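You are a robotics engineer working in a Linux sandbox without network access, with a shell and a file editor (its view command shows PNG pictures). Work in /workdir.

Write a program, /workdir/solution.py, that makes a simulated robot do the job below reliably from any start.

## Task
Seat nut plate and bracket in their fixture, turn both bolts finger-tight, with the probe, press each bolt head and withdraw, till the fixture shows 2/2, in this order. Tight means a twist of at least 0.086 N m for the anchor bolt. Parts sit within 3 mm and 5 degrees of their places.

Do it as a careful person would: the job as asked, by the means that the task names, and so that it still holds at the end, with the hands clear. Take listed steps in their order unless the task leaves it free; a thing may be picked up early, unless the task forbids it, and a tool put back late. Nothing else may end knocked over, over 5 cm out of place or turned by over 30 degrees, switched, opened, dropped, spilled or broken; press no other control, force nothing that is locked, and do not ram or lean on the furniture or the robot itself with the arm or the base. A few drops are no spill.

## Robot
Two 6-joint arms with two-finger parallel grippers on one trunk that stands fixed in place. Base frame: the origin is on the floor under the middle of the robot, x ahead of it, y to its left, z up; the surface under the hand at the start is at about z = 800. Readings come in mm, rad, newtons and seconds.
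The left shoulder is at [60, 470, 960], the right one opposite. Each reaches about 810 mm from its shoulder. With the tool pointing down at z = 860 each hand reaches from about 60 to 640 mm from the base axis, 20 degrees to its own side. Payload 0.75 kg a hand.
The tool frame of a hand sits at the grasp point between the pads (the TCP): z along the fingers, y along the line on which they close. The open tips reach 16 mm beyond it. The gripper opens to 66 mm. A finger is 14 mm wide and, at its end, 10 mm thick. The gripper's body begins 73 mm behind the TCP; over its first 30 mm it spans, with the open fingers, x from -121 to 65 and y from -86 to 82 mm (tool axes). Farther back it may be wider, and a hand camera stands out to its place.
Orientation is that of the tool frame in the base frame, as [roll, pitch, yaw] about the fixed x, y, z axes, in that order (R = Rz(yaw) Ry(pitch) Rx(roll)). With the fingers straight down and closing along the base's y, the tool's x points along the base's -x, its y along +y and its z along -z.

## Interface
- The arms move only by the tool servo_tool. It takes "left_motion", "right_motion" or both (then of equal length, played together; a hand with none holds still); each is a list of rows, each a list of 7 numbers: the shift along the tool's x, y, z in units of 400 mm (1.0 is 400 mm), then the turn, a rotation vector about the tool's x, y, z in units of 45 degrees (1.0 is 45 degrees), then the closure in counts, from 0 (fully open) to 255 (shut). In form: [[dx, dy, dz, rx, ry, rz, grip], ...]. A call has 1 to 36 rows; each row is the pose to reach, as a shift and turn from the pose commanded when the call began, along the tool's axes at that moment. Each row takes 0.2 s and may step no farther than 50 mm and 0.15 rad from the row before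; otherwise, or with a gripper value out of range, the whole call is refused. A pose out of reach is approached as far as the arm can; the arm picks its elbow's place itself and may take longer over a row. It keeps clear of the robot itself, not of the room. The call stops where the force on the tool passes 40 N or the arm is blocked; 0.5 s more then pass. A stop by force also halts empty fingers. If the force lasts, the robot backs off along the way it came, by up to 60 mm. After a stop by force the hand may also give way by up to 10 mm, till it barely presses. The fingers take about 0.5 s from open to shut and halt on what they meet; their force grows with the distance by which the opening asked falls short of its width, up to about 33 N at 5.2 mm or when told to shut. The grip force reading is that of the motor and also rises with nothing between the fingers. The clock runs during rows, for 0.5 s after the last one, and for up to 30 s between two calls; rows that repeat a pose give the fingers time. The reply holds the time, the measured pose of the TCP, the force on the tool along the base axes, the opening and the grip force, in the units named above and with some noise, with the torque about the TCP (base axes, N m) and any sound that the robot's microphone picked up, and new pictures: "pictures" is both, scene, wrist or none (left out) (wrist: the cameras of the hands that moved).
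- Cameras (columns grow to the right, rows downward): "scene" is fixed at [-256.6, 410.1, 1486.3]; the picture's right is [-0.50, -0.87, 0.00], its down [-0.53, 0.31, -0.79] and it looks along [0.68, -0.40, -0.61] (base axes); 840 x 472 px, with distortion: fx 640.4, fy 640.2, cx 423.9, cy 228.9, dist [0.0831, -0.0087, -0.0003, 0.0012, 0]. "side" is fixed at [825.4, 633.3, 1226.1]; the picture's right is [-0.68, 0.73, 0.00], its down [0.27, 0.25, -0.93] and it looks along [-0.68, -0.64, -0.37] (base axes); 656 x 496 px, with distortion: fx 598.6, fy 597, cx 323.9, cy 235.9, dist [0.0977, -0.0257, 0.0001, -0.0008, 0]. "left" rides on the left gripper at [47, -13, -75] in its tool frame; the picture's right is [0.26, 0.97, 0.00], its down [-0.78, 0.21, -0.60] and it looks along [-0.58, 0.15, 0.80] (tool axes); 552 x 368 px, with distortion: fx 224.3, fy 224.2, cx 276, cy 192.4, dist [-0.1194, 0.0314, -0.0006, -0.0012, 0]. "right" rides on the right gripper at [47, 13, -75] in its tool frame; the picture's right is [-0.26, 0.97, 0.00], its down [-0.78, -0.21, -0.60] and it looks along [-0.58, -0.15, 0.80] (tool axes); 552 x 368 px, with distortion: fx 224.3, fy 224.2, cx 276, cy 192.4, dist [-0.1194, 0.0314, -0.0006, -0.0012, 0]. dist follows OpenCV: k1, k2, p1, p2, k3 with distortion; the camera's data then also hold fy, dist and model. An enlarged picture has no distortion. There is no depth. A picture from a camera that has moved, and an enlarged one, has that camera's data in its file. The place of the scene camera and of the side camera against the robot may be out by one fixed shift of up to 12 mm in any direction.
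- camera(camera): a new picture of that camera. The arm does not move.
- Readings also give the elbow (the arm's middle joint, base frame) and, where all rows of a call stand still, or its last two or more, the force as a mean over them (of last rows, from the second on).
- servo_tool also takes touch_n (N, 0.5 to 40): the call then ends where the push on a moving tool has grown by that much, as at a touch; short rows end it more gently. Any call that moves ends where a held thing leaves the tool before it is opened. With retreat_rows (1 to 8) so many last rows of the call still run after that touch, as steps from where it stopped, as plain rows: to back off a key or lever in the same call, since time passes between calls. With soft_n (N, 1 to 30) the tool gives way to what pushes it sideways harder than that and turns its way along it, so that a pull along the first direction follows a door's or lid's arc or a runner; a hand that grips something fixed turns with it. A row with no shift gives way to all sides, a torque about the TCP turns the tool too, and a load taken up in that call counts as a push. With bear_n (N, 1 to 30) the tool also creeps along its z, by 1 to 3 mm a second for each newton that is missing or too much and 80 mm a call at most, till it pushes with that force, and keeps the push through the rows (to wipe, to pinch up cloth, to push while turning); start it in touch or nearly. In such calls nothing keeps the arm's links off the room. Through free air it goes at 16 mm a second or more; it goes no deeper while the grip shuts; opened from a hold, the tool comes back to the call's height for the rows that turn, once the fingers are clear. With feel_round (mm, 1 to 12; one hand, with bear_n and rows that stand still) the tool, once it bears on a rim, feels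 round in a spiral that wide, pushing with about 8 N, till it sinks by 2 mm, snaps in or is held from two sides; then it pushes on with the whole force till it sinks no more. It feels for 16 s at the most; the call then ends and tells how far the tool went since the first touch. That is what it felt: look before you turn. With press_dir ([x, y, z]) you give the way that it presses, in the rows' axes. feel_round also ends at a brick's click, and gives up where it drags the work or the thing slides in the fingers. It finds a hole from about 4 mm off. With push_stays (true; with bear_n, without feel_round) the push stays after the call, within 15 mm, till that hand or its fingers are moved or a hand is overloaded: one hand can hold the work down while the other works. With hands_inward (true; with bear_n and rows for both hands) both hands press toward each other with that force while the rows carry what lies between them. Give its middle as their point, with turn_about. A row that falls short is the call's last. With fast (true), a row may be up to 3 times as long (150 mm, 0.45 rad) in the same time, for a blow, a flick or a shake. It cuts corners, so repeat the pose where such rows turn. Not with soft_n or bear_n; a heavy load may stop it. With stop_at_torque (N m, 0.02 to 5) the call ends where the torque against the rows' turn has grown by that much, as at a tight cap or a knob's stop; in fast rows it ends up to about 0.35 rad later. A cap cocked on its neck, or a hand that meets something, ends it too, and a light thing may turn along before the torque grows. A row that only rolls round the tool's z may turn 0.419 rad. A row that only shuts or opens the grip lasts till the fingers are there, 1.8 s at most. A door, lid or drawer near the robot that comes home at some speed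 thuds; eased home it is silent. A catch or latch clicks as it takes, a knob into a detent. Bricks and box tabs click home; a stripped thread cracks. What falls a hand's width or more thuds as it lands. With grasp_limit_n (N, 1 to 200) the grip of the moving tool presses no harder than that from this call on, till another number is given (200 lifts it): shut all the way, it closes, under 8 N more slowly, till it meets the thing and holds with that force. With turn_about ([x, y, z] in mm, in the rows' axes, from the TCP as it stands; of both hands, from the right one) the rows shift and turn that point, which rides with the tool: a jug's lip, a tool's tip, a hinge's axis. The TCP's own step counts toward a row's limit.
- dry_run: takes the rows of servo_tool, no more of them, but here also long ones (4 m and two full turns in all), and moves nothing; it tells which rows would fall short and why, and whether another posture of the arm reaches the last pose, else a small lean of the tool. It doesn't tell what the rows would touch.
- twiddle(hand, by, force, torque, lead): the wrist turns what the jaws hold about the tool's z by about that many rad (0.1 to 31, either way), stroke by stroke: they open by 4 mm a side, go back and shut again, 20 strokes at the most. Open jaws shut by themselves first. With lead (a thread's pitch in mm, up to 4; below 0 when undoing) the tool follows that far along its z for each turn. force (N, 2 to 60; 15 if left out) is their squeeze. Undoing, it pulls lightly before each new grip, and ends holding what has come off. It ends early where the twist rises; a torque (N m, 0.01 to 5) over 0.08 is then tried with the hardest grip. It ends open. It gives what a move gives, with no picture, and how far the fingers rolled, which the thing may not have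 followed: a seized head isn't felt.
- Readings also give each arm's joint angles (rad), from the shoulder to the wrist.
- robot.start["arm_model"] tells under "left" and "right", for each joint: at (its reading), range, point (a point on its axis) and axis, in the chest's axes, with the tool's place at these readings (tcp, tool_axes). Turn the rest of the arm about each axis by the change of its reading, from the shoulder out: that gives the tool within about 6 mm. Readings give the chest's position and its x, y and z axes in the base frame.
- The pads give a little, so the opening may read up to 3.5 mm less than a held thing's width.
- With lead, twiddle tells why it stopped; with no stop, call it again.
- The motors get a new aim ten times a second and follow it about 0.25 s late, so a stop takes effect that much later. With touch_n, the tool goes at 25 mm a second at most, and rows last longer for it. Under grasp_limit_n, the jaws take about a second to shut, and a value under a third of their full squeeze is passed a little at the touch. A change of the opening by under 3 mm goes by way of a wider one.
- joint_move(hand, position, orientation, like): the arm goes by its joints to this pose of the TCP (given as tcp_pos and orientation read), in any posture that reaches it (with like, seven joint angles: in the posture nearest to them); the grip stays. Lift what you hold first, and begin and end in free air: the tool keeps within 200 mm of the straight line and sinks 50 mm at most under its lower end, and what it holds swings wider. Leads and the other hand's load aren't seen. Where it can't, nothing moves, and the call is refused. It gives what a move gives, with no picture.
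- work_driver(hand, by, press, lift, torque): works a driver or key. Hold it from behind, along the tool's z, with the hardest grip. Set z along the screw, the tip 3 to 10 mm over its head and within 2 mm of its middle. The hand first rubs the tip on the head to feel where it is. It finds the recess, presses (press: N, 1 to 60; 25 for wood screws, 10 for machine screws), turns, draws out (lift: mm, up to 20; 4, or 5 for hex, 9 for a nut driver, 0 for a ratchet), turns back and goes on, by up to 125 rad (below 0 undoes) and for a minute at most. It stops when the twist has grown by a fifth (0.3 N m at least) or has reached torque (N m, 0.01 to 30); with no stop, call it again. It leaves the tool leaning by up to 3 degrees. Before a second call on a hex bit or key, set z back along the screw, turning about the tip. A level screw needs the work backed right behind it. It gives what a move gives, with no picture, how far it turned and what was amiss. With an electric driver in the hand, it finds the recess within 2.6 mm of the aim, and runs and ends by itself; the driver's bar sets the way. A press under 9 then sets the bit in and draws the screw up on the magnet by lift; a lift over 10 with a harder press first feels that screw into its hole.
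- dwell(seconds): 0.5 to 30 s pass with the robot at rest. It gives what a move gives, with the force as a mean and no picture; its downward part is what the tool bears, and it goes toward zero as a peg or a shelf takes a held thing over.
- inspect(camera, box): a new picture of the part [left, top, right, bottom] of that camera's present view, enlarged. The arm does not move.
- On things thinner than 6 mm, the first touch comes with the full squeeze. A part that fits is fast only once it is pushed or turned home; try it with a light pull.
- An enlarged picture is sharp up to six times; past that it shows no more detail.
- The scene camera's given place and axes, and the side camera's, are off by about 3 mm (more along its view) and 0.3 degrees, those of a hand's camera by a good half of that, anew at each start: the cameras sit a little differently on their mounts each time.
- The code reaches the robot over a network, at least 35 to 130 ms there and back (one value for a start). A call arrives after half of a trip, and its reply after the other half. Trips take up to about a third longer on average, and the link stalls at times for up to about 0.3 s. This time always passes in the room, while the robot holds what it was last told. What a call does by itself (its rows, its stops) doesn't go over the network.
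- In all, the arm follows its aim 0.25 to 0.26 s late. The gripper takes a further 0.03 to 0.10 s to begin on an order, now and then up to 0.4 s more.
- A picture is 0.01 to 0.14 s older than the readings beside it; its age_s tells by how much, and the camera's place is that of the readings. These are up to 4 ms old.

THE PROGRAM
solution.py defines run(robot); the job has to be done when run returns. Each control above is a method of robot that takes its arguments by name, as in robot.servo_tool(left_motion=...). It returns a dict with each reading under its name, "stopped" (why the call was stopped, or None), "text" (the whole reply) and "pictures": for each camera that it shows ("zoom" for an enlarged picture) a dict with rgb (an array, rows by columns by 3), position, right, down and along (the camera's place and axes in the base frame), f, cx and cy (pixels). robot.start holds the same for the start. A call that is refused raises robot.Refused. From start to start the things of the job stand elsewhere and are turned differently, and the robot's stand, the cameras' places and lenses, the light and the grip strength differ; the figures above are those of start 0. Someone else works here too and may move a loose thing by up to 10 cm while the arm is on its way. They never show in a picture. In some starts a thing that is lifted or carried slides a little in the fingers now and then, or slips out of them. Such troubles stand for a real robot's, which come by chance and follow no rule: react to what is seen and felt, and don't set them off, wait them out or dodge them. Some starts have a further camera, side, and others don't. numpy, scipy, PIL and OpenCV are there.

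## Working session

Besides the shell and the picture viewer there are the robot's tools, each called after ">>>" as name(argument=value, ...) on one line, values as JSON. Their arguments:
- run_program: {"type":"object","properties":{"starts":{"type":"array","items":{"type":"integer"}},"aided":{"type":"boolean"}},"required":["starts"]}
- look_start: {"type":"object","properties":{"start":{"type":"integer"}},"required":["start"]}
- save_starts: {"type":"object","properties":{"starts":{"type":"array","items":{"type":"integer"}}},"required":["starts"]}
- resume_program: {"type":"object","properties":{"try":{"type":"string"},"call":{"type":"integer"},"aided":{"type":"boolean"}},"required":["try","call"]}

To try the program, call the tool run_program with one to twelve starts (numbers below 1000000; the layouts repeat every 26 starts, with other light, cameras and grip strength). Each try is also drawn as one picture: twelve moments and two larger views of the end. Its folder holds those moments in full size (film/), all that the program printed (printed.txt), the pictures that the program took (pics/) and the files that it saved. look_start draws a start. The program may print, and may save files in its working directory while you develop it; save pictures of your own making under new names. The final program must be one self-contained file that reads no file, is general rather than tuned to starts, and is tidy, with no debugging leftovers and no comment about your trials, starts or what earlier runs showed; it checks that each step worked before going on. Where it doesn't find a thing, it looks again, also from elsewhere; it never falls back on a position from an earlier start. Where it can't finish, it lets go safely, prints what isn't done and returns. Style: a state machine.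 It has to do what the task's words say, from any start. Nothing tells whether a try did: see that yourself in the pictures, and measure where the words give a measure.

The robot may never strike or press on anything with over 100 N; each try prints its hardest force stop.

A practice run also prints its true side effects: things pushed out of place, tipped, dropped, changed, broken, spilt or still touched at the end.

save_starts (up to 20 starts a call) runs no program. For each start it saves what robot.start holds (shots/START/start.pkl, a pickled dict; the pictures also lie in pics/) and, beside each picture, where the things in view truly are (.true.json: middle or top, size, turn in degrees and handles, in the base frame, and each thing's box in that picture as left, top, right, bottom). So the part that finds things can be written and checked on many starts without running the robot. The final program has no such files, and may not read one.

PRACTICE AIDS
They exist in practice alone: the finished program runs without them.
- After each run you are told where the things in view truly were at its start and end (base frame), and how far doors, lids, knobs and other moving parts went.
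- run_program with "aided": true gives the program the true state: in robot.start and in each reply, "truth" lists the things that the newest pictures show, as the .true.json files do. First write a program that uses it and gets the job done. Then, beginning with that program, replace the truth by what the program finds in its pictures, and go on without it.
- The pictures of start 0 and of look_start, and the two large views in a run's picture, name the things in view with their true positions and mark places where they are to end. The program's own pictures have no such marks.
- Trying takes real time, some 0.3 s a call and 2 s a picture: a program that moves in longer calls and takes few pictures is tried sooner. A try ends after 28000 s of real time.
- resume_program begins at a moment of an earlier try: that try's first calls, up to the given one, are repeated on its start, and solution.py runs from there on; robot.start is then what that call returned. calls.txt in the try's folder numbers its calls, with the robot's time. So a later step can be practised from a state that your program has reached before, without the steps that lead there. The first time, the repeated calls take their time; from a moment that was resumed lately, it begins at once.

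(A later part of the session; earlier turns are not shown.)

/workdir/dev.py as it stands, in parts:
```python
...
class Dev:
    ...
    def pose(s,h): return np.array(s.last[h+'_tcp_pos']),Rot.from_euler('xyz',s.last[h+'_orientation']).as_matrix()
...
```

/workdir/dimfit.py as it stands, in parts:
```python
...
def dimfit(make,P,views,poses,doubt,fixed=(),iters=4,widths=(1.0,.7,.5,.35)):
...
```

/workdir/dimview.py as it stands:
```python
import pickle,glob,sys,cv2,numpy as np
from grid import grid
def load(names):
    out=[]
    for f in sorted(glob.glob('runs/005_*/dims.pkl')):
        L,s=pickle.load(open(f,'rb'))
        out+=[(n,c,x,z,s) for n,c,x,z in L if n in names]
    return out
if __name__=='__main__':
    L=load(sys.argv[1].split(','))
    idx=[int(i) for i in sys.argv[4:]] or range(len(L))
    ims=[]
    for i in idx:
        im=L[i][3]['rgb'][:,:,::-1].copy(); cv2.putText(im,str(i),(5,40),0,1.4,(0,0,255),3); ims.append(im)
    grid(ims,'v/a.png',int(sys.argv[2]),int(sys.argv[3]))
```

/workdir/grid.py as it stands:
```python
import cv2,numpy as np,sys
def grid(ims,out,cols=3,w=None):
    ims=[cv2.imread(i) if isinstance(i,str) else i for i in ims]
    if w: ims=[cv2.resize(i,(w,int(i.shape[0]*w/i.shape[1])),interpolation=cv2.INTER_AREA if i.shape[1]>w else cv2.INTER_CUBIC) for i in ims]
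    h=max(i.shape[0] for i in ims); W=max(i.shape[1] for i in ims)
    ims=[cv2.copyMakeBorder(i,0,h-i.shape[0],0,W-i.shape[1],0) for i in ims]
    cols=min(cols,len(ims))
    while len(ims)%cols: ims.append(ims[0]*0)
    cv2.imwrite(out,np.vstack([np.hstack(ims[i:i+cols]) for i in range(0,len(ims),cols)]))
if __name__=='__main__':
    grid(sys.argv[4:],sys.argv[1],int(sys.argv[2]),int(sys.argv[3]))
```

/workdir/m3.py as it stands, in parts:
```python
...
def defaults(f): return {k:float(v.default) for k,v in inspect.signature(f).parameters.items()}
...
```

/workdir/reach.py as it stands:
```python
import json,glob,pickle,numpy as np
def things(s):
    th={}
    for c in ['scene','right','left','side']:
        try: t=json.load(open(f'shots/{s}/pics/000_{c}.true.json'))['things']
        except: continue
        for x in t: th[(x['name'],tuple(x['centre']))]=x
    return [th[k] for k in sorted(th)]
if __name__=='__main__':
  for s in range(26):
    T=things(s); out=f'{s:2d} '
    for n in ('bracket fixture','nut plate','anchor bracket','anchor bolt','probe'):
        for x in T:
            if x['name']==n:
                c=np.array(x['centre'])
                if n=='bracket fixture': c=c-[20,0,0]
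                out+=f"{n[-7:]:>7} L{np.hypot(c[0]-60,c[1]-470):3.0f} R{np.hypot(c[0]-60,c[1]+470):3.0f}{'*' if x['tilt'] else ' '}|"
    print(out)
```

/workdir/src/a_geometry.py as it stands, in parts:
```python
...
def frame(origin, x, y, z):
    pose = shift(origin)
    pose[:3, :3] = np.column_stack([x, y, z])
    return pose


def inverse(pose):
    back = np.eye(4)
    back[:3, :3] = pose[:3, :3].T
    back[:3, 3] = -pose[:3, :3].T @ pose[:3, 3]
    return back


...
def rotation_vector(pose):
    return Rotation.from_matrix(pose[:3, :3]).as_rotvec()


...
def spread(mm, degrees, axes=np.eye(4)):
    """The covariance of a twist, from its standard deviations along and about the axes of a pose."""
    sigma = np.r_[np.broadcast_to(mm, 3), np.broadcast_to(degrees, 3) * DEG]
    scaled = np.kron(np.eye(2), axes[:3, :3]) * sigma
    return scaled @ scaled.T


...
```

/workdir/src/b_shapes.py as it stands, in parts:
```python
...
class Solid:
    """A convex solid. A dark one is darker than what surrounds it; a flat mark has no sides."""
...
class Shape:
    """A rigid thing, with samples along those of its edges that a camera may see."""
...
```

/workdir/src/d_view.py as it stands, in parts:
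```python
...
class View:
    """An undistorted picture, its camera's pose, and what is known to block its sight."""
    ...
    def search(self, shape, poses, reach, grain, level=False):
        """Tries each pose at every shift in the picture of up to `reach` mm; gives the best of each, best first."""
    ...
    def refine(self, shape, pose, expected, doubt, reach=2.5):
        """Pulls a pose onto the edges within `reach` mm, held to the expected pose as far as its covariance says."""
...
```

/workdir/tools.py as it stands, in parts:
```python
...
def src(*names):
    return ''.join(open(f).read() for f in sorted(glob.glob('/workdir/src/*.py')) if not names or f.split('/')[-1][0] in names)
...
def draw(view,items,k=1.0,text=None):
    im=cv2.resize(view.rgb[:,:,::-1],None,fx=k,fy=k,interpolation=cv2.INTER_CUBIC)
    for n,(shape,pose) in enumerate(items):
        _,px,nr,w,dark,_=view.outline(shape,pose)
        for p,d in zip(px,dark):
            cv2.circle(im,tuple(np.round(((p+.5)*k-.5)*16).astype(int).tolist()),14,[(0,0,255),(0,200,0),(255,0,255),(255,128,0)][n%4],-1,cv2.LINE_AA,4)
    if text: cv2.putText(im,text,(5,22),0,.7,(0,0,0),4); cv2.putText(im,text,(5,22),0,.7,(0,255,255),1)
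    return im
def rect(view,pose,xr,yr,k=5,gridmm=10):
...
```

>>> run_program(starts=[4,9,22])

```text
start 4: the program ran to its end; ended at 42 s after 40 calls; force stops 0; side effects: none; picture: runs/006_start4/film.png
truly, at the start (base frame, mm): nut plate middle [286.0, 319.0, 807.0], turned -140.0 degrees; anchor bracket middle [422.0, 347.0, 819.0], turned -121.0 degrees; anchor bolt middle [349.0, -42.0, 813.0], turned 124.0 degrees; anchor bolt middle [249.0, -2.0, 813.0], turned 80.0 degrees; probe middle [465.0, -19.0, 890.0], turned -140.0 degrees; bracket fixture middle [358.0, 90.0, 844.0], turned -90.0 degrees; bolt block middle [305.0, -100.0, 811.0], turned -90.0 degrees; right nest clamp middle [605.0, -151.0, 882.0], turned to 0.0 degrees (shut 0.0, open 100.0); shop rag middle [373.0, -342.0, 801.0]; right bench drawer middle [390.0, 50.0, 677.0], slid to 0.0 (shut 0.0, open 330.0); left nest clamp middle [605.0, 331.0, 882.0], turned to 0.0 degrees (shut 0.0, open 100.0); seat pan middle [630.0, 90.0, 843.0], turned -90.0 degrees
truly, at the end (base frame, mm): nut plate middle [286.0, 319.0, 807.0], turned -140.0 degrees; anchor bracket middle [422.0, 347.0, 819.0], turned -121.0 degrees; anchor bolt middle [349.0, -42.0, 813.0], turned 124.0 degrees; anchor bolt middle [249.0, -2.0, 813.0], turned 80.0 degrees; probe middle [465.0, -19.0, 890.0], turned -140.0 degrees; bracket fixture middle [358.0, 90.0, 844.0], turned -90.0 degrees; shop rag middle [373.0, -342.0, 801.0]; flange bolt middle [545.0, 515.0, 826.0], turned -44.0 degrees; flange bolt middle [580.0, 605.0, 826.0], turned -21.0 degrees; bolt tray middle [580.0, 560.0, 818.0], turned -90.0 degrees; alignment pin middle [545.0, 435.0, 827.0], turned -90.0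 degrees; bolt block middle [305.0, -100.0, 811.0], turned -90.0 degrees; alignment pin middle [545.0, 400.0, 827.0], turned -70.0 degrees; battery charger middle [660.0, -390.0, 823.0], turned -90.0 degrees; right nest clamp middle [605.0, -151.0, 882.0], turned to 0.0 degrees (shut 0.0, open 100.0); battery charger cord middle [710.0, -425.0, 828.0]
truly, parts that move: right nest clamp turns from 0 (shut) to 100 (open) degrees: 0 at the start, 0 to 0 on the way, 0 at the end; right bench drawer slides from 0 (shut) to 330 (open) mm: 0 at the start, 0 to 0 on the way, 0 at the end; left nest clamp turns from 0 (shut) to 100 (open) degrees: 0 at the start, 0 to 0 on the way, 0 at the end; test bolt turns from 0 (shut) to 790 (open) degrees: 0 at the start, 0 to 0 on the way, 0 at the end; scanner trigger slides from 0 (shut) to 4 (open) mm: -0 at the start, -0 to -0 on the way, -0 at the end
.  900.] err [-0.2  2.3  3.7] [ 0.9 -0.3 -0.2] F [-0.7, -0.2, 3.3] gap 25.3 None
grip220 right t 30.6 cmd [ 330. -400.  900.] err [-0.3  2.5  3.5] [ 1.  -0.3 -0.2] F [-1.3, -0.2, 3.4] gap 10.3 None
grip255 right t 32.8 cmd [ 330. -400.  900.] err [-0.5  2.5  3.4] [ 1.1 -0.2 -0.3] F [-0.8, -0.8, 3.0] gap 0.0 None
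go left t 34.6 cmd [330. 620. 850.] err [ 3.2 -1.8  0. ] [-0.7 -0.3 -0.2] F [0.9, 1.3, 6.8] gap 25.0 None
touch left t 39.2 cmd [330. 620. 790.] err [ 2.9 -1.7 25.9] [-0.5 -0.4 -0.2] F [0.5, 2.5, 3.8] gap 25.3 stopped in row 20 (left hand): the force on the tool changed by as much as was asked; the commanded pose now lies on the row's line, as far along as the tool got
t: 39.2
left_tcp_pos: [332.9, 618.3, 815.9]
left_orientation: [-3.133, 0.007, 3.138]
left_force: [0.5, 2.5, 3.8]
left_moment: [-0.18, -0.21, 0.01]
left_finger_gap: 25.3
left_grasp_force: 0.5
left_joint angles: [-0.504, 0.188, 0.0, 2.244, 0.016, 0.707, -0.52]
left_elbow: [162.4, 525.3, 1239.8]
right_tcp_pos: [329.0, -397.7, 903.0]
right_orientation: [3.124, 0.002, 3.138]
right_force: [-4.8, -0.4, -2.2]
right_moment: [0.07, -0.43, 0.03]
right_finger_gap: 0.0
right_grasp_force: 26.0
right_joint angles: [0.251, -0.113, 0.0, 2.257, 0.021, 0.995, 0.241]
right_elbow: [84.2, -463.6, 1266.0]
left joints allow a turn about the tool's z of: [2.443, -3.491]
chest position: [-0.2, -0.5, 960.0]
chest axes: [[1.0, 0.0, 0.0002], [0.0, 1.0, 0.0002], [-0.0002, -0.0002, 1.0]]
stopped in row 20 (left hand): the force on the tool changed by as much as was asked; the commanded pose now lies on the row's line, as far along as the tool got
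t: 41.0
left_tcp_pos: [332.9, 618.3, 816.0]
left_orientation: [-3.133, 0.007, 3.138]
left_force: [0.6, 2.4, 2.7]
left_mean force: [0.66, 1.85, 3.51]
left_moment: [-0.16, -0.08, 0.01]
left_finger_gap: 25.2
left_grasp_force: 0.1
left_joint angles: [-0.504, 0.188, 0.0, 2.244, 0.016, 0.707, -0.52]
left_elbow: [159.3, 524.4, 1242.9]
right_tcp_pos: [329.1, -397.7, 903.1]
right_orientation: [3.122, 0.002, 3.138]
right_force: [-4.1, 0.2, -1.7]
right_mean force: [-3.79, 0.03, -2.3]
right_moment: [0.04, -0.36, 0.03]
right_finger_gap: 0.0
right_grasp_force: 25.9
right_joint angles: [0.25, -0.113, 0.0, 2.255, 0.021, 0.997, 0.241]
right_elbow: [84.2, -463.6, 1266.0]
chest position: [-0.1, -0.4, 960.0]
chest axes: [[1.0, 0.0, 0.0001], [0.0, 1.0, 0.0002], [-0.0001, -0.0002, 1.0]]
go left t 42.3 cmd [330. 620. 900.] err [-2.7 -1.5 -9.2] [-0.6  1.   0.2] F [0.1, -0.8, -7.7] gap 25.1 None

start 9: the program ran to its end; ended at 39 s after 40 calls; force stops 0; side effects: none; picture: runs/006_start9/film.png
truly, at the start (base frame, mm): nut plate middle [268.0, 202.0, 807.0], turned -83.0 degrees; anchor bracket middle [430.0, 368.0, 819.0], turned -103.0 degrees; anchor bolt middle [474.0, 122.0, 813.0], turned -17.0 degrees; anchor bolt middle [366.0, -65.0, 813.0], turned 150.0 degrees; probe middle [305.0, -189.0, 890.0], turned 141.0 degrees; bracket fixture middle [358.0, 90.0, 844.0], turned -90.0 degrees; bolt block middle [305.0, -100.0, 811.0], turned -90.0 degrees; right nest clamp middle [605.0, -151.0, 882.0], turned to 0.0 degrees (shut 0.0, open 100.0); shop rag middle [373.0, -342.0, 801.0]; left nest clamp middle [605.0, 331.0, 882.0], turned to 0.0 degrees (shut 0.0, open 100.0); right bench drawer middle [390.0, 50.0, 677.0], slid to 0.0 (shut 0.0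, open 330.0); seat pan middle [630.0, 90.0, 843.0], turned -90.0 degrees; alignment pin middle [545.0, 400.0, 827.0], turned -70.0 degrees; alignment pin middle [545.0, 435.0, 827.0], turned -90.0 degrees
truly, at the end (base frame, mm): nut plate middle [268.0, 202.0, 807.0], turned -83.0 degrees; anchor bracket middle [430.0, 368.0, 819.0], turned -103.0 degrees; anchor bolt middle [474.0, 122.0, 813.0], turned -17.0 degrees; anchor bolt middle [366.0, -65.0, 813.0], turned 150.0 degrees; probe middle [305.0, -189.0, 890.0], turned 141.0 degrees; bracket fixture middle [358.0, 90.0, 844.0], turned -90.0 degrees; shop rag middle [373.0, -342.0, 801.0]; flange bolt middle [545.0, 605.0, 826.0], turned -90.0 degrees; flange bolt middle [545.0, 560.0, 826.0], turned -67.0 degrees; flange bolt middle [545.0, 515.0, 826.0], turned -44.0 degrees; flange bolt middle [580.0, 605.0, 826.0], turned -21.0 degrees; flange bolt middle [580.0, 560.0, 826.0], turned 2.0 degrees; bolt tray middle [580.0, 560.0, 818.0], turned -90.0 degrees; flange bolt middle [580.0, 515.0, 826.0], turned 25.0 degrees; alignment pin middle [545.0, 435.0, 827.0], turned -90.0 degrees; test bolt middle [600.0, 725.0, 856.0], turned to 0.0 degrees (shut 0.0, open 790.0)
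truly, parts that move: right nest clamp turns from 0 (shut) to 100 (open) degrees: 0 at the start, 0 to 0 on the way, 0 at the end; left nest clamp turns from 0 (shut) to 100 (open) degrees: 0 at the start, 0 to 0 on the way, 0 at the end; right bench drawer slides from 0 (shut) to 330 (open) mm: 0 at the start, 0 to 0 on the way, 0 at the end; test bolt turns from 0 (shut) to 790 (open) degrees: 0 at the start, 0 to 0 on the way, 0 at the end; direction switch slides from 0 (shut) to 12 (open) mm: 0 at the start, 0 to 0 on the way, 0 at the end
330. -400.  900.] err [0.5 4.3 0.8] [ 1.  -0.4  0.2] F [-5.5, -0.6, 1.2] gap 25.0 None
grip220 right t 28.5 cmd [ 330. -400.  900.] err [0.1 4.4 0.3] [ 1.2 -0.3  0.3] F [0.2, 1.3, 4.9] gap 9.9 None
grip255 right t 30.5 cmd [ 330. -400.  900.] err [-0.1  4.5  0.1] [ 1.1 -0.3  0.2] F [-0.6, 1.6, 1.1] gap 0.0 None
go left t 32.0 cmd [330. 620. 850.] err [ 1.9 -2.8  0.9] [-0.9 -0.7 -0.1] F [3.3, 1.1, 7.0] gap 25.0 None
touch left t 36.4 cmd [330. 620. 790.] err [ 2.6 -2.2 27.6] [-0.8 -0.8  0.1] F [2.2, 0.9, 2.8] gap 24.7 stopped in row 19 (left hand): the force on the tool changed by as much as was asked; the commanded pose now lies on the row's line, as far along as the tool got
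t: 36.4
left_tcp_pos: [332.6, 617.8, 817.6]
left_orientation: [-3.128, 0.014, -3.14]
left_force: [2.2, 0.9, 2.8]
left_moment: [0.36, -0.15, -0.01]
left_finger_gap: 24.7
left_grasp_force: 0.0
left_joint angles: [-0.51, 0.182, 0.0, 2.246, 0.03, 0.709, -0.532]
left_elbow: [160.1, 525.1, 1243.3]
right_tcp_pos: [329.4, -396.1, 899.7]
right_orientation: [3.122, 0.002, -3.138]
right_force: [-3.5, -1.0, -2.6]
right_moment: [0.04, -0.42, -0.02]
right_finger_gap: 0.0
right_grasp_force: 23.3
right_joint angles: [0.257, -0.105, 0.0, 2.258, 0.021, 0.983, 0.241]
right_elbow: [89.3, -462.6, 1265.5]
left joints allow a turn about the tool's z of: [2.443, -3.491]
chest position: [0.0, -0.2, 959.9]
chest axes: [[1.0, 0.0, 0.0002], [0.0, 1.0, 0.0002], [-0.0002, -0.0002, 1.0]]
stopped in row 19 (left hand): the force on the tool changed by as much as was asked; the commanded pose now lies on the row's line, as far along as the tool got
t: 38.1
left_tcp_pos: [332.5, 617.7, 817.7]
left_orientation: [-3.126, 0.016, -3.14]
left_force: [3.1, 0.8, 2.4]
left_mean force: [2.96, 1.27, 2.68]
left_moment: [0.25, 0.02, 0.0]
left_finger_gap: 25.1
left_grasp_force: 0.1
left_joint angles: [-0.51, 0.182, 0.0, 2.246, 0.031, 0.709, -0.532]
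left_elbow: [157.5, 523.4, 1243.0]
right_tcp_pos: [329.5, -396.1, 899.9]
right_orientation: [3.122, 0.002, -3.138]
right_force: [-2.5, -1.0, -1.5]
right_mean force: [-3.16, -0.79, -2.3]
right_moment: [0.05, -0.41, 0.04]
right_finger_gap: 0.0
right_grasp_force: 23.7
right_joint angles: [0.257, -0.105, 0.0, 2.258, 0.023, 0.983, 0.241]
right_elbow: [89.3, -462.6, 1265.5]
chest position: [0.1, -0.1, 959.9]
chest axes: [[1.0, 0.0, 0.0001], [0.0, 1.0, 0.0002], [-0.0001, -0.0002, 1.0]]
go left t 39.3 cmd [330. 620. 900.] err [-2.5 -4.  -8.3] [-0.8  1.1 -0.4] F [-0.7, -1.5, -9.5] gap 25.3 None

start 22: the program ran to its end; ended at 39 s after 40 calls; force stops 0; side effects: none; picture: runs/006_start22/film.png
truly, at the start (base frame, mm): nut plate middle [260.0, 245.0, 807.0], turned -84.0 degrees; anchor bracket middle [335.0, 411.0, 819.0], turned -80.0 degrees; anchor bolt middle [261.0, -34.0, 813.0], turned -26.0 degrees; anchor bolt middle [396.0, -122.0, 813.0], turned 107.0 degrees; probe middle [472.0, 56.0, 890.0], turned -11.0 degrees; bracket fixture middle [358.0, 140.0, 844.0], turned -90.0 degrees; bolt block middle [305.0, -50.0, 811.0], turned -90.0 degrees; shop rag middle [373.0, -292.0, 801.0]; right nest clamp middle [605.0, -101.0, 882.0], turned to 0.0 degrees (shut 0.0, open 100.0); right bench drawer middle [390.0, 100.0, 677.0], slid to 0.0 (shut 0.0, open 330.0)
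truly, at the end (base frame, mm): nut plate middle [260.0, 245.0, 807.0], turned -84.0 degrees; anchor bracket middle [335.0, 411.0, 819.0], turned -80.0 degrees; anchor bolt middle [261.0, -34.0, 813.0], turned -26.0 degrees; anchor bolt middle [396.0, -122.0, 813.0], turned 107.0 degrees; probe middle [472.0, 56.0, 890.0], turned -11.0 degrees; bracket fixture middle [358.0, 140.0, 844.0], turned -90.0 degrees; shop rag middle [373.0, -292.0, 801.0]; flange bolt middle [545.0, 610.0, 826.0], turned -67.0 degrees; flange bolt middle [545.0, 655.0, 826.0], turned -90.0 degrees; flange bolt middle [545.0, 565.0, 826.0], turned -44.0 degrees; flange bolt middle [580.0, 610.0, 826.0], turned 2.0 degrees; flange bolt middle [580.0, 655.0, 826.0], turned -21.0 degrees; bolt tray middle [580.0, 610.0, 818.0], turned -90.0 degrees; alignment pin middle [545.0, 485.0, 827.0], turned -90.0 degrees; alignment pin middle [545.0, 450.0, 827.0], turned -70.0 degrees; flange bolt middle [615.0, 610.0, 826.0], turned 71.0 degrees
truly, parts that move: right nest clamp turns from 0 (shut) to 100 (open) degrees: 0 at the start, 0 to 0 on the way, 0 at the end; right bench drawer slides from 0 (shut) to 330 (open) mm: 0 at the start, 0 to 0 on the way, 0 at the end
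 -400.  900.] err [2.2 2.5 4.1] [ 1.3 -0.5 -0.1] F [2.3, 2.0, 5.1] gap 25.2 None
grip220 right t 28.5 cmd [ 330. -400.  900.] err [1.7 2.4 3.8] [ 1.2 -0.4 -0.2] F [-1.4, 0.2, 2.9] gap 9.9 None
grip255 right t 30.4 cmd [ 330. -400.  900.] err [1.6 2.  3.6] [ 1.  -0.4 -0.2] F [-0.6, -1.1, 4.2] gap 0.0 None
go left t 32.0 cmd [330. 620. 850.] err [ 1.3 -2.   1.1] [-0.7 -0.4 -0. ] F [1.9, 2.5, 6.9] gap 25.0 None
touch left t 36.5 cmd [330. 620. 790.] err [ 1.9 -1.7 26.6] [-0.7 -0.5 -0.1] F [-3.4, -2.0, 2.7] gap 25.0 stopped in row 20 (left hand): the force on the tool changed by as much as was asked; the commanded pose now lies on the row's line, as far along as the tool got
t: 36.5
left_tcp_pos: [331.9, 618.3, 816.6]
left_orientation: [-3.129, 0.009, 3.14]
left_force: [-3.4, -2.0, 2.7]
left_moment: [0.38, -0.25, -0.03]
left_finger_gap: 25.0
left_grasp_force: 0.1
left_joint angles: [-0.508, 0.185, 0.0, 2.246, 0.021, 0.709, -0.527]
left_elbow: [161.2, 524.4, 1243.9]
right_tcp_pos: [331.3, -398.0, 903.1]
right_orientation: [3.124, 0.005, 3.138]
right_force: [-3.6, -0.6, -1.8]
right_moment: [0.02, -0.28, 0.04]
right_finger_gap: 0.0
right_grasp_force: 25.7
right_joint angles: [0.25, -0.11, 0.0, 2.251, 0.019, 0.991, 0.241]
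right_elbow: [81.4, -462.2, 1264.0]
left joints allow a turn about the tool's z of: [2.443, -3.491]
chest position: [-0.2, -0.3, 959.9]
chest axes: [[1.0, 0.0, 0.0001], [0.0, 1.0, 0.0002], [-0.0001, -0.0002, 1.0]]
stopped in row 20 (left hand): the force on the tool changed by as much as was asked; the commanded pose now lies on the row's line, as far along as the tool got
t: 38.1
left_tcp_pos: [331.9, 618.3, 816.7]
left_orientation: [-3.129, 0.007, 3.14]
left_force: [-3.0, -2.3, 0.7]
left_mean force: [-3.54, -2.59, 1.01]
left_moment: [0.29, -0.24, -0.07]
left_finger_gap: 25.0
left_grasp_force: 0.0
left_joint angles: [-0.508, 0.185, 0.0, 2.244, 0.021, 0.71, -0.527]
left_elbow: [161.2, 524.4, 1243.9]
right_tcp_pos: [331.4, -398.0, 903.2]
right_orientation: [3.124, 0.005, 3.138]
right_force: [-2.9, -1.2, -1.0]
right_mean force: [-2.66, -0.55, -1.61]
right_moment: [0.06, -0.24, -0.01]
right_finger_gap: 0.0
right_grasp_force: 25.0
right_joint angles: [0.25, -0.11, 0.0, 2.25, 0.019, 0.993, 0.241]
right_elbow: [87.4, -464.3, 1262.7]
chest position: [-0.1, -0.2, 959.9]
chest axes: [[1.0, 0.0, 0.0001], [0.0, 1.0, 0.0001], [-0.0001, -0.0001, 1.0]]
go left t 39.3 cmd [330. 620. 900.] err [-3.1 -2.1 -7.6] [-0.7  1.1 -0.2] F [-1.0, -0.8, -7.9] gap 24.8 None
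```

```bash
cd /workdir
cat > m6.py <<'E'
from tools import *
log=pickle.load(open('runs/006_start9/log.pkl','rb'))
Z={l['tag']:l for l in log if 'zoom' in l['reply'].get('pictures',{})}
ims=[]
for t in ('left0','left160','left255','zleft0','zleft160','zleft255','zright80','zright220','touch'):
    z=Z[t]['reply']['pictures']['zoom']; im=z['rgb'][:,:,::-1]
    im=(255*(im/255.)**.6).astype(np.uint8); ims.append(im); print(t,z['f'],z['cx'],z['cy'],im.shape,Z[t]['last']['left_finger_gap'],Z[t]['last']['right_finger_gap'])
grid(ims,'v/a.png',3)
E
python3 m6.py
```

```text
left0 198.8 274.4 193.2 (372, 552, 3) 66.1 66.0
left160 198.8 274.4 193.2 (372, 552, 3) 24.7 66.0
left255 198.8 274.4 193.2 (372, 552, 3) 0.1 66.0
zleft0 560.9 277.9 272.3 (372, 552, 3) 66.1 66.0
zleft160 560.9 277.9 272.3 (372, 552, 3) 24.7 66.0
zleft255 560.9 277.9 272.3 (372, 552, 3) 0.1 66.0
zright80 560.9 277.9 272.3 (372, 552, 3) 0.1 44.9
zright220 560.9 277.9 272.3 (372, 552, 3) 0.1 9.9
touch 560.9 277.9 272.3 (372, 552, 3) 24.7 0.0
```

View /workdir/v/a.png

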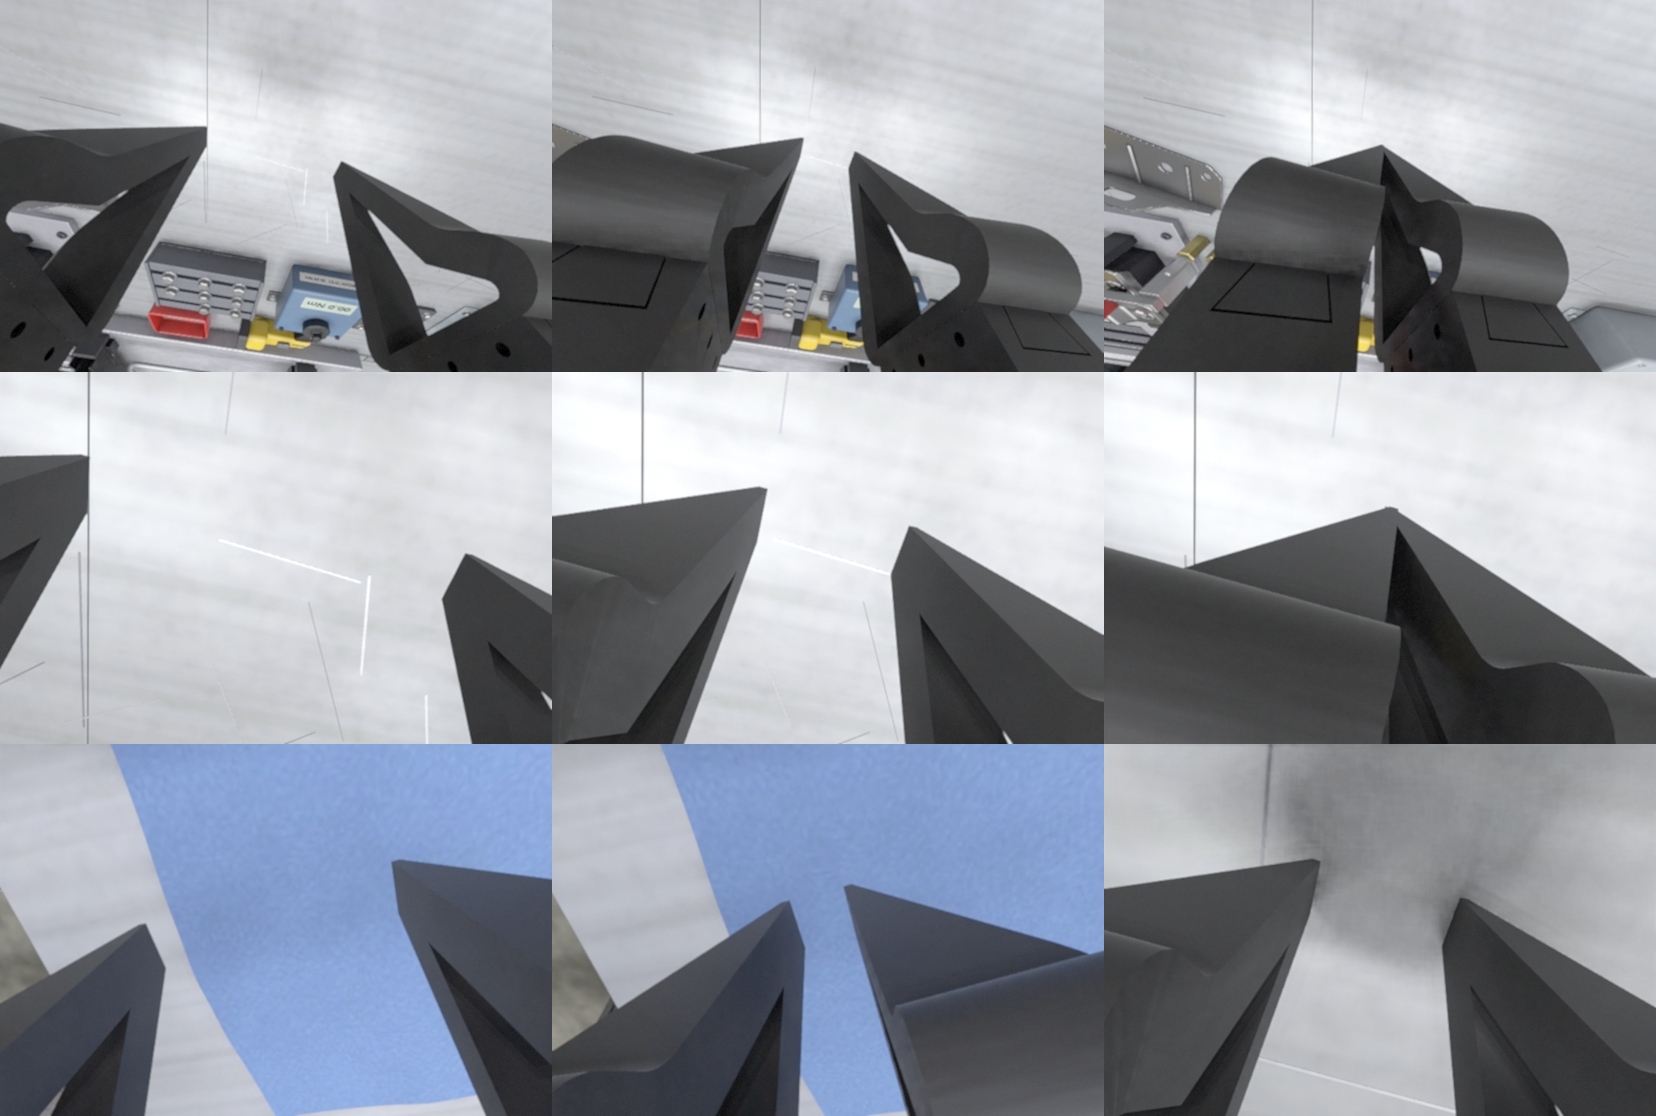

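```bash
cd /workdir; cat > m7.py <<'E'
from dimfit import *
def tcp(last,h): return frame(last[h+'_tcp_pos'],*Rotation.from_euler('xyz',last[h+'_orientation']).as_matrix().T)
log=pickle.load(open('runs/006_start9/log.pkl','rb'))
Zs={l['tag']:l for l in log if 'zoom' in l['reply'].get('pictures',{})}
def toolview(l,h):
    v=View(l['reply']['pictures']['zoom']); v.camera=inverse(tcp(l['last'],h))@v.camera; return v
def ony(v,px,y):
    r=v.ray(px); return (v.eye+r*(y-v.eye[1])/r[1]).round(1)
v=toolview(Zs['zleft0'],'left'); print(v.camera.round(4))
print(toolview(Zs['zright0'],'right').camera.round(4))
for px,y in (((88,85),-33),((88,140),-33),((0,296),-33),((466,182),33),((443,228),33),((470,371),33)): print(ony(v,px,y))
v=toolview(Zs['left0'],'left')
for px,y in (((206,128),-33),((206,145),-33),((100,325),-33),((105,155),-33),((342,162),33),((334,178),33),((370,350),33),((432,236),33),((490,233),33),((535,280),33)): print(px,ony(v,px,y))
M={'left':[],'right':[]}
for f in glob.glob('runs/00[46]_*/log.pkl'):
    for l in pickle.load(open(f,'rb')):
        if 'zoom' in l['reply'].get('pictures',{}):
            h='right' if 'right' in l['tag'] else 'left'; c=toolview(l,h).camera; M[h].append(np.r_[c[:3,3],rotation_vector(c)])
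for h in M: print(h,np.median(M[h],0).round(4),np.std(M[h],0).round(4))
E
python3 m7.py
```

```text
[[ 2.55400e-01 -7.75500e-01 -5.77400e-01  4.71819e+01]
 [ 9.66800e-01  2.05200e-01  1.52000e-01 -1.24908e+01]
 [ 6.00000e-04 -5.97100e-01  8.02200e-01 -7.48790e+01]
 [ 0.00000e+00  0.00000e+00  0.00000e+00  1.00000e+00]]
[[-2.56600e-01 -7.76300e-01 -5.75800e-01  4.69832e+01]
 [ 9.66500e-01 -2.06500e-01 -1.52400e-01  1.12010e+01]
 [-6.00000e-04 -5.95600e-01  8.03300e-01 -7.56807e+01]
 [ 0.00000e+00  0.00000e+00  0.00000e+00  1.00000e+00]]
[ 13.1 -33.    9.4]
[  3.1 -33.   11.6]
[ -0.3 -33.  -24.8]
[ 9.5 33.  17.3]
[-0.5 33.  17. ]
[ -7.7  33.  -13.8]
(206, 128) [ 13.2 -33.    7.7]
(206, 145) [  4.7 -33.    9.4]
(100, 325) [ -1. -33. -60.]
(105, 155) [ 28.6 -33.  -48.5]
(342, 162) [ 9.8 33.  16. ]
(334, 178) [ 0.1 33.  15.6]
(370, 350) [-15.1  33.  -55.5]
(432, 236) [ 21.6  33.  -43. ]
(490, 233) [ 30.5  33.  -49.8]
(535, 280) [ 29.7  33.  -58.5]
left [ 46.9209 -12.8049 -74.879   -0.5433  -0.4184   1.2643] [0.2666 0.3724 0.2948 0.0005 0.0008 0.0009]
right [ 46.9814  11.7241 -75.6807  -0.4473  -0.5821   1.7598] [6.753e-01 4.682e-01 1.481e-01 6.000e-04 6.000e-04 9.000e-04]
```

```bash
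cd /workdir; cat > m8.py <<'E'
from dimfit import *
def tcp(last,h): return frame(last[h+'_tcp_pos'],*Rotation.from_euler('xyz',last[h+'_orientation']).as_matrix().T)
def fingers(gap=66,w0=5,t0=1.2,zt=15,w1=23,t1=22,xs=22,zs=-53,rs=8,ts=26,y0=0,y1=0):
    s=[]
    for g in(1,-1):
        s.append(Solid([(k*w,g*(gap/2+y),z) for k in(1,-1) for w,ys,z in((w0,(y0,t0),zt),(w1,(y1,t1),-45)) for y in ys],dark=True,creases=False))
        s.append(Solid([(k*(xs+rs*np.cos(a)),g*(gap/2+y),zs+rs*np.sin(a)) for k in(1,-1) for y in(y1,ts) for a in np.linspace(-1.5,1.5,9)],dark=True,creases=False))
    return Shape(s,1.5)
from m3 import defaults
V=[];G=[]
for s in range(40):
    d=pickle.load(open(f'shots/{s}/start.pkl','rb'))
    for h in('left','right'):
        p=dict(d['pictures'][h]); K=np.array([[p['f'],0,p['cx']],[0,p['fy'],p['cy']],[0,0,1]]); K2=K.copy(); K2[1,1]=p['f']
        p['rgb']=cv2.undistort(p['rgb'],K,p['dist'],None,K2); v=View(p); v.camera=inverse(tcp(d,h))@v.camera; V.append(v)
print('mount',[np.round(np.mean([v.eye for v in V[k::2]],0),2) for k in(0,1)],np.std([v.eye for v in V[::2]],0))
P=defaults(fingers)
for it in range(2):
    S=fingers(**P); T=[v.search(S,[np.eye(4)],6,.4)[0].pose for v in V]
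    T=[v.refine(S,t,np.eye(4),spread(3,.2),3).pose for v,t in zip(V,T)]
    import dimfit as D
    P,T=dimfit(fingers,P,V,T,spread(3,.2),fixed=('gap','y0','y1'),iters=4)
    o=np.array([t[:3,3] for t in T]); print('offset mean',o.mean(0).round(2),'std',o.std(0).round(2),o[::2].mean(0),o[1::2].mean(0))
    P['zt']+=o.mean(0)[2]
print(o[[8,9,18,19,44,45]].round(1))
ims=[draw(V[i],[(fingers(**P),T[i])],1.2) for i in (0,3,18)]
log=pickle.load(open('runs/006_start9/log.pkl','rb'))
Zs={l['tag']:l for l in log if 'zoom' in l['reply'].get('pictures',{})}
for t in ('zleft0','zleft160','left160','zright80','zright220','right220'):
    l=Zs[t]; h='left' if 'left' in t else 'right'
    v=View(l['reply']['pictures']['zoom']); v.camera=inverse(tcp(l['last'],h))@v.camera
    S=fingers(**{**P,'gap':l['last'][h+'_finger_gap']}); f=v.search(S,[np.eye(4)],6,.4)[0]; f=v.refine(S,f.pose,np.eye(4),spread(3,.2),3); print(t,f.pose[:3,3].round(2),f.support)
    ims.append(draw(v,[(S,f.pose)],1.2))
grid(ims,'v/a.png',3,600)
E
time python3 m8.py | cut -c1-300
```

```text
mount [array([ 47.02, -12.48, -74.74]), array([ 46.95,  12.29, -75.71])] [0.35473548 0.39576303 0.20972872]
[0.62, 0.59, 0.62, 0.64, 0.58, 0.61, 0.61, 0.63, 0.63, 0.63, 0.62, 0.64, 0.65, 0.52, 0.59, 0.56, 0.63, 0.62, 0.64, 0.6, 0.65, 0.57, 0.65, 0.65, 0.65, 0.64, 0.64, 0.61, 0.61, 0.6, 0.65, 0.64, 0.62, 0.67, 0.65, 0.66, 0.64, 0.6, 0.63, 0.64, 0.66, 0.6, 0.67, 0.67, 0.65, 0.61, 0.65, 0.64, 0.65, 0.6, 0.55
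w0=4.28, t0=-2.87, zt=13.44, w1=19.46, t1=13.47, xs=20.15, zs=-56.48, rs=8.18, ts=26.00
offset mean [ 7.1  -0.2  -6.63] std [1.38 1.75 1.58] [ 7.19372824 -1.63073037 -6.30180378] [ 7.00880458  1.221635   -6.96644079]
[0.6, 0.61, 0.6, 0.62, 0.59, 0.59, 0.58, 0.61, 0.61, 0.6, 0.61, 0.61, 0.6, 0.54, 0.59, 0.59, 0.59, 0.61, 0.62, 0.62, 0.63, 0.6, 0.63, 0.63, 0.62, 0.62, 0.6, 0.59, 0.62, 0.57, 0.62, 0.62, 0.62, 0.62, 0.62, 0.62, 0.62, 0.62, 0.61, 0.62, 0.62, 0.59, 0.64, 0.63, 0.63, 0.61, 0.62, 0.63, 0.63, 0.61, 0.57,
w0=4.35, t0=-2.62, zt=9.70, w1=18.43, t1=12.97, xs=19.19, zs=-58.63, rs=9.16, ts=26.00
offset mean [ 6.94 -0.2  -1.12] std [1.36 1.64 1.57] [ 7.01150056 -1.48280156 -0.68357043] [ 6.87664087  1.07489994 -1.56407135]
[[ 6.3 -0.4 -1.2]
 [ 7.3  2.3 -1.9]
 [ 8.4 -2.8 -1.8]
 [ 5.9 -0.3 -1.1]
 [ 7.6 -1.2 -3. ]
 [ 8.1  1.2 -1.5]]
zleft0 [ 8.71 -2.26 -0.02] 0.9314814767233542
zleft160 [10.18 -1.41 -3.75] 0.42477601897846656
left160 [ 9.11 -0.58 -2.01] 0.3823978637772587
zright80 [ 7.91  0.23 -3.91] 0.802903855484369
zright220 [ 5.21 -2.95  1.58] 0.4103986372332194
right220 [ 4.14 -3.51  4.18] 0.18067376487983303
real	0m52.236s
user	0m38.415s
sys	0m14.173s
```

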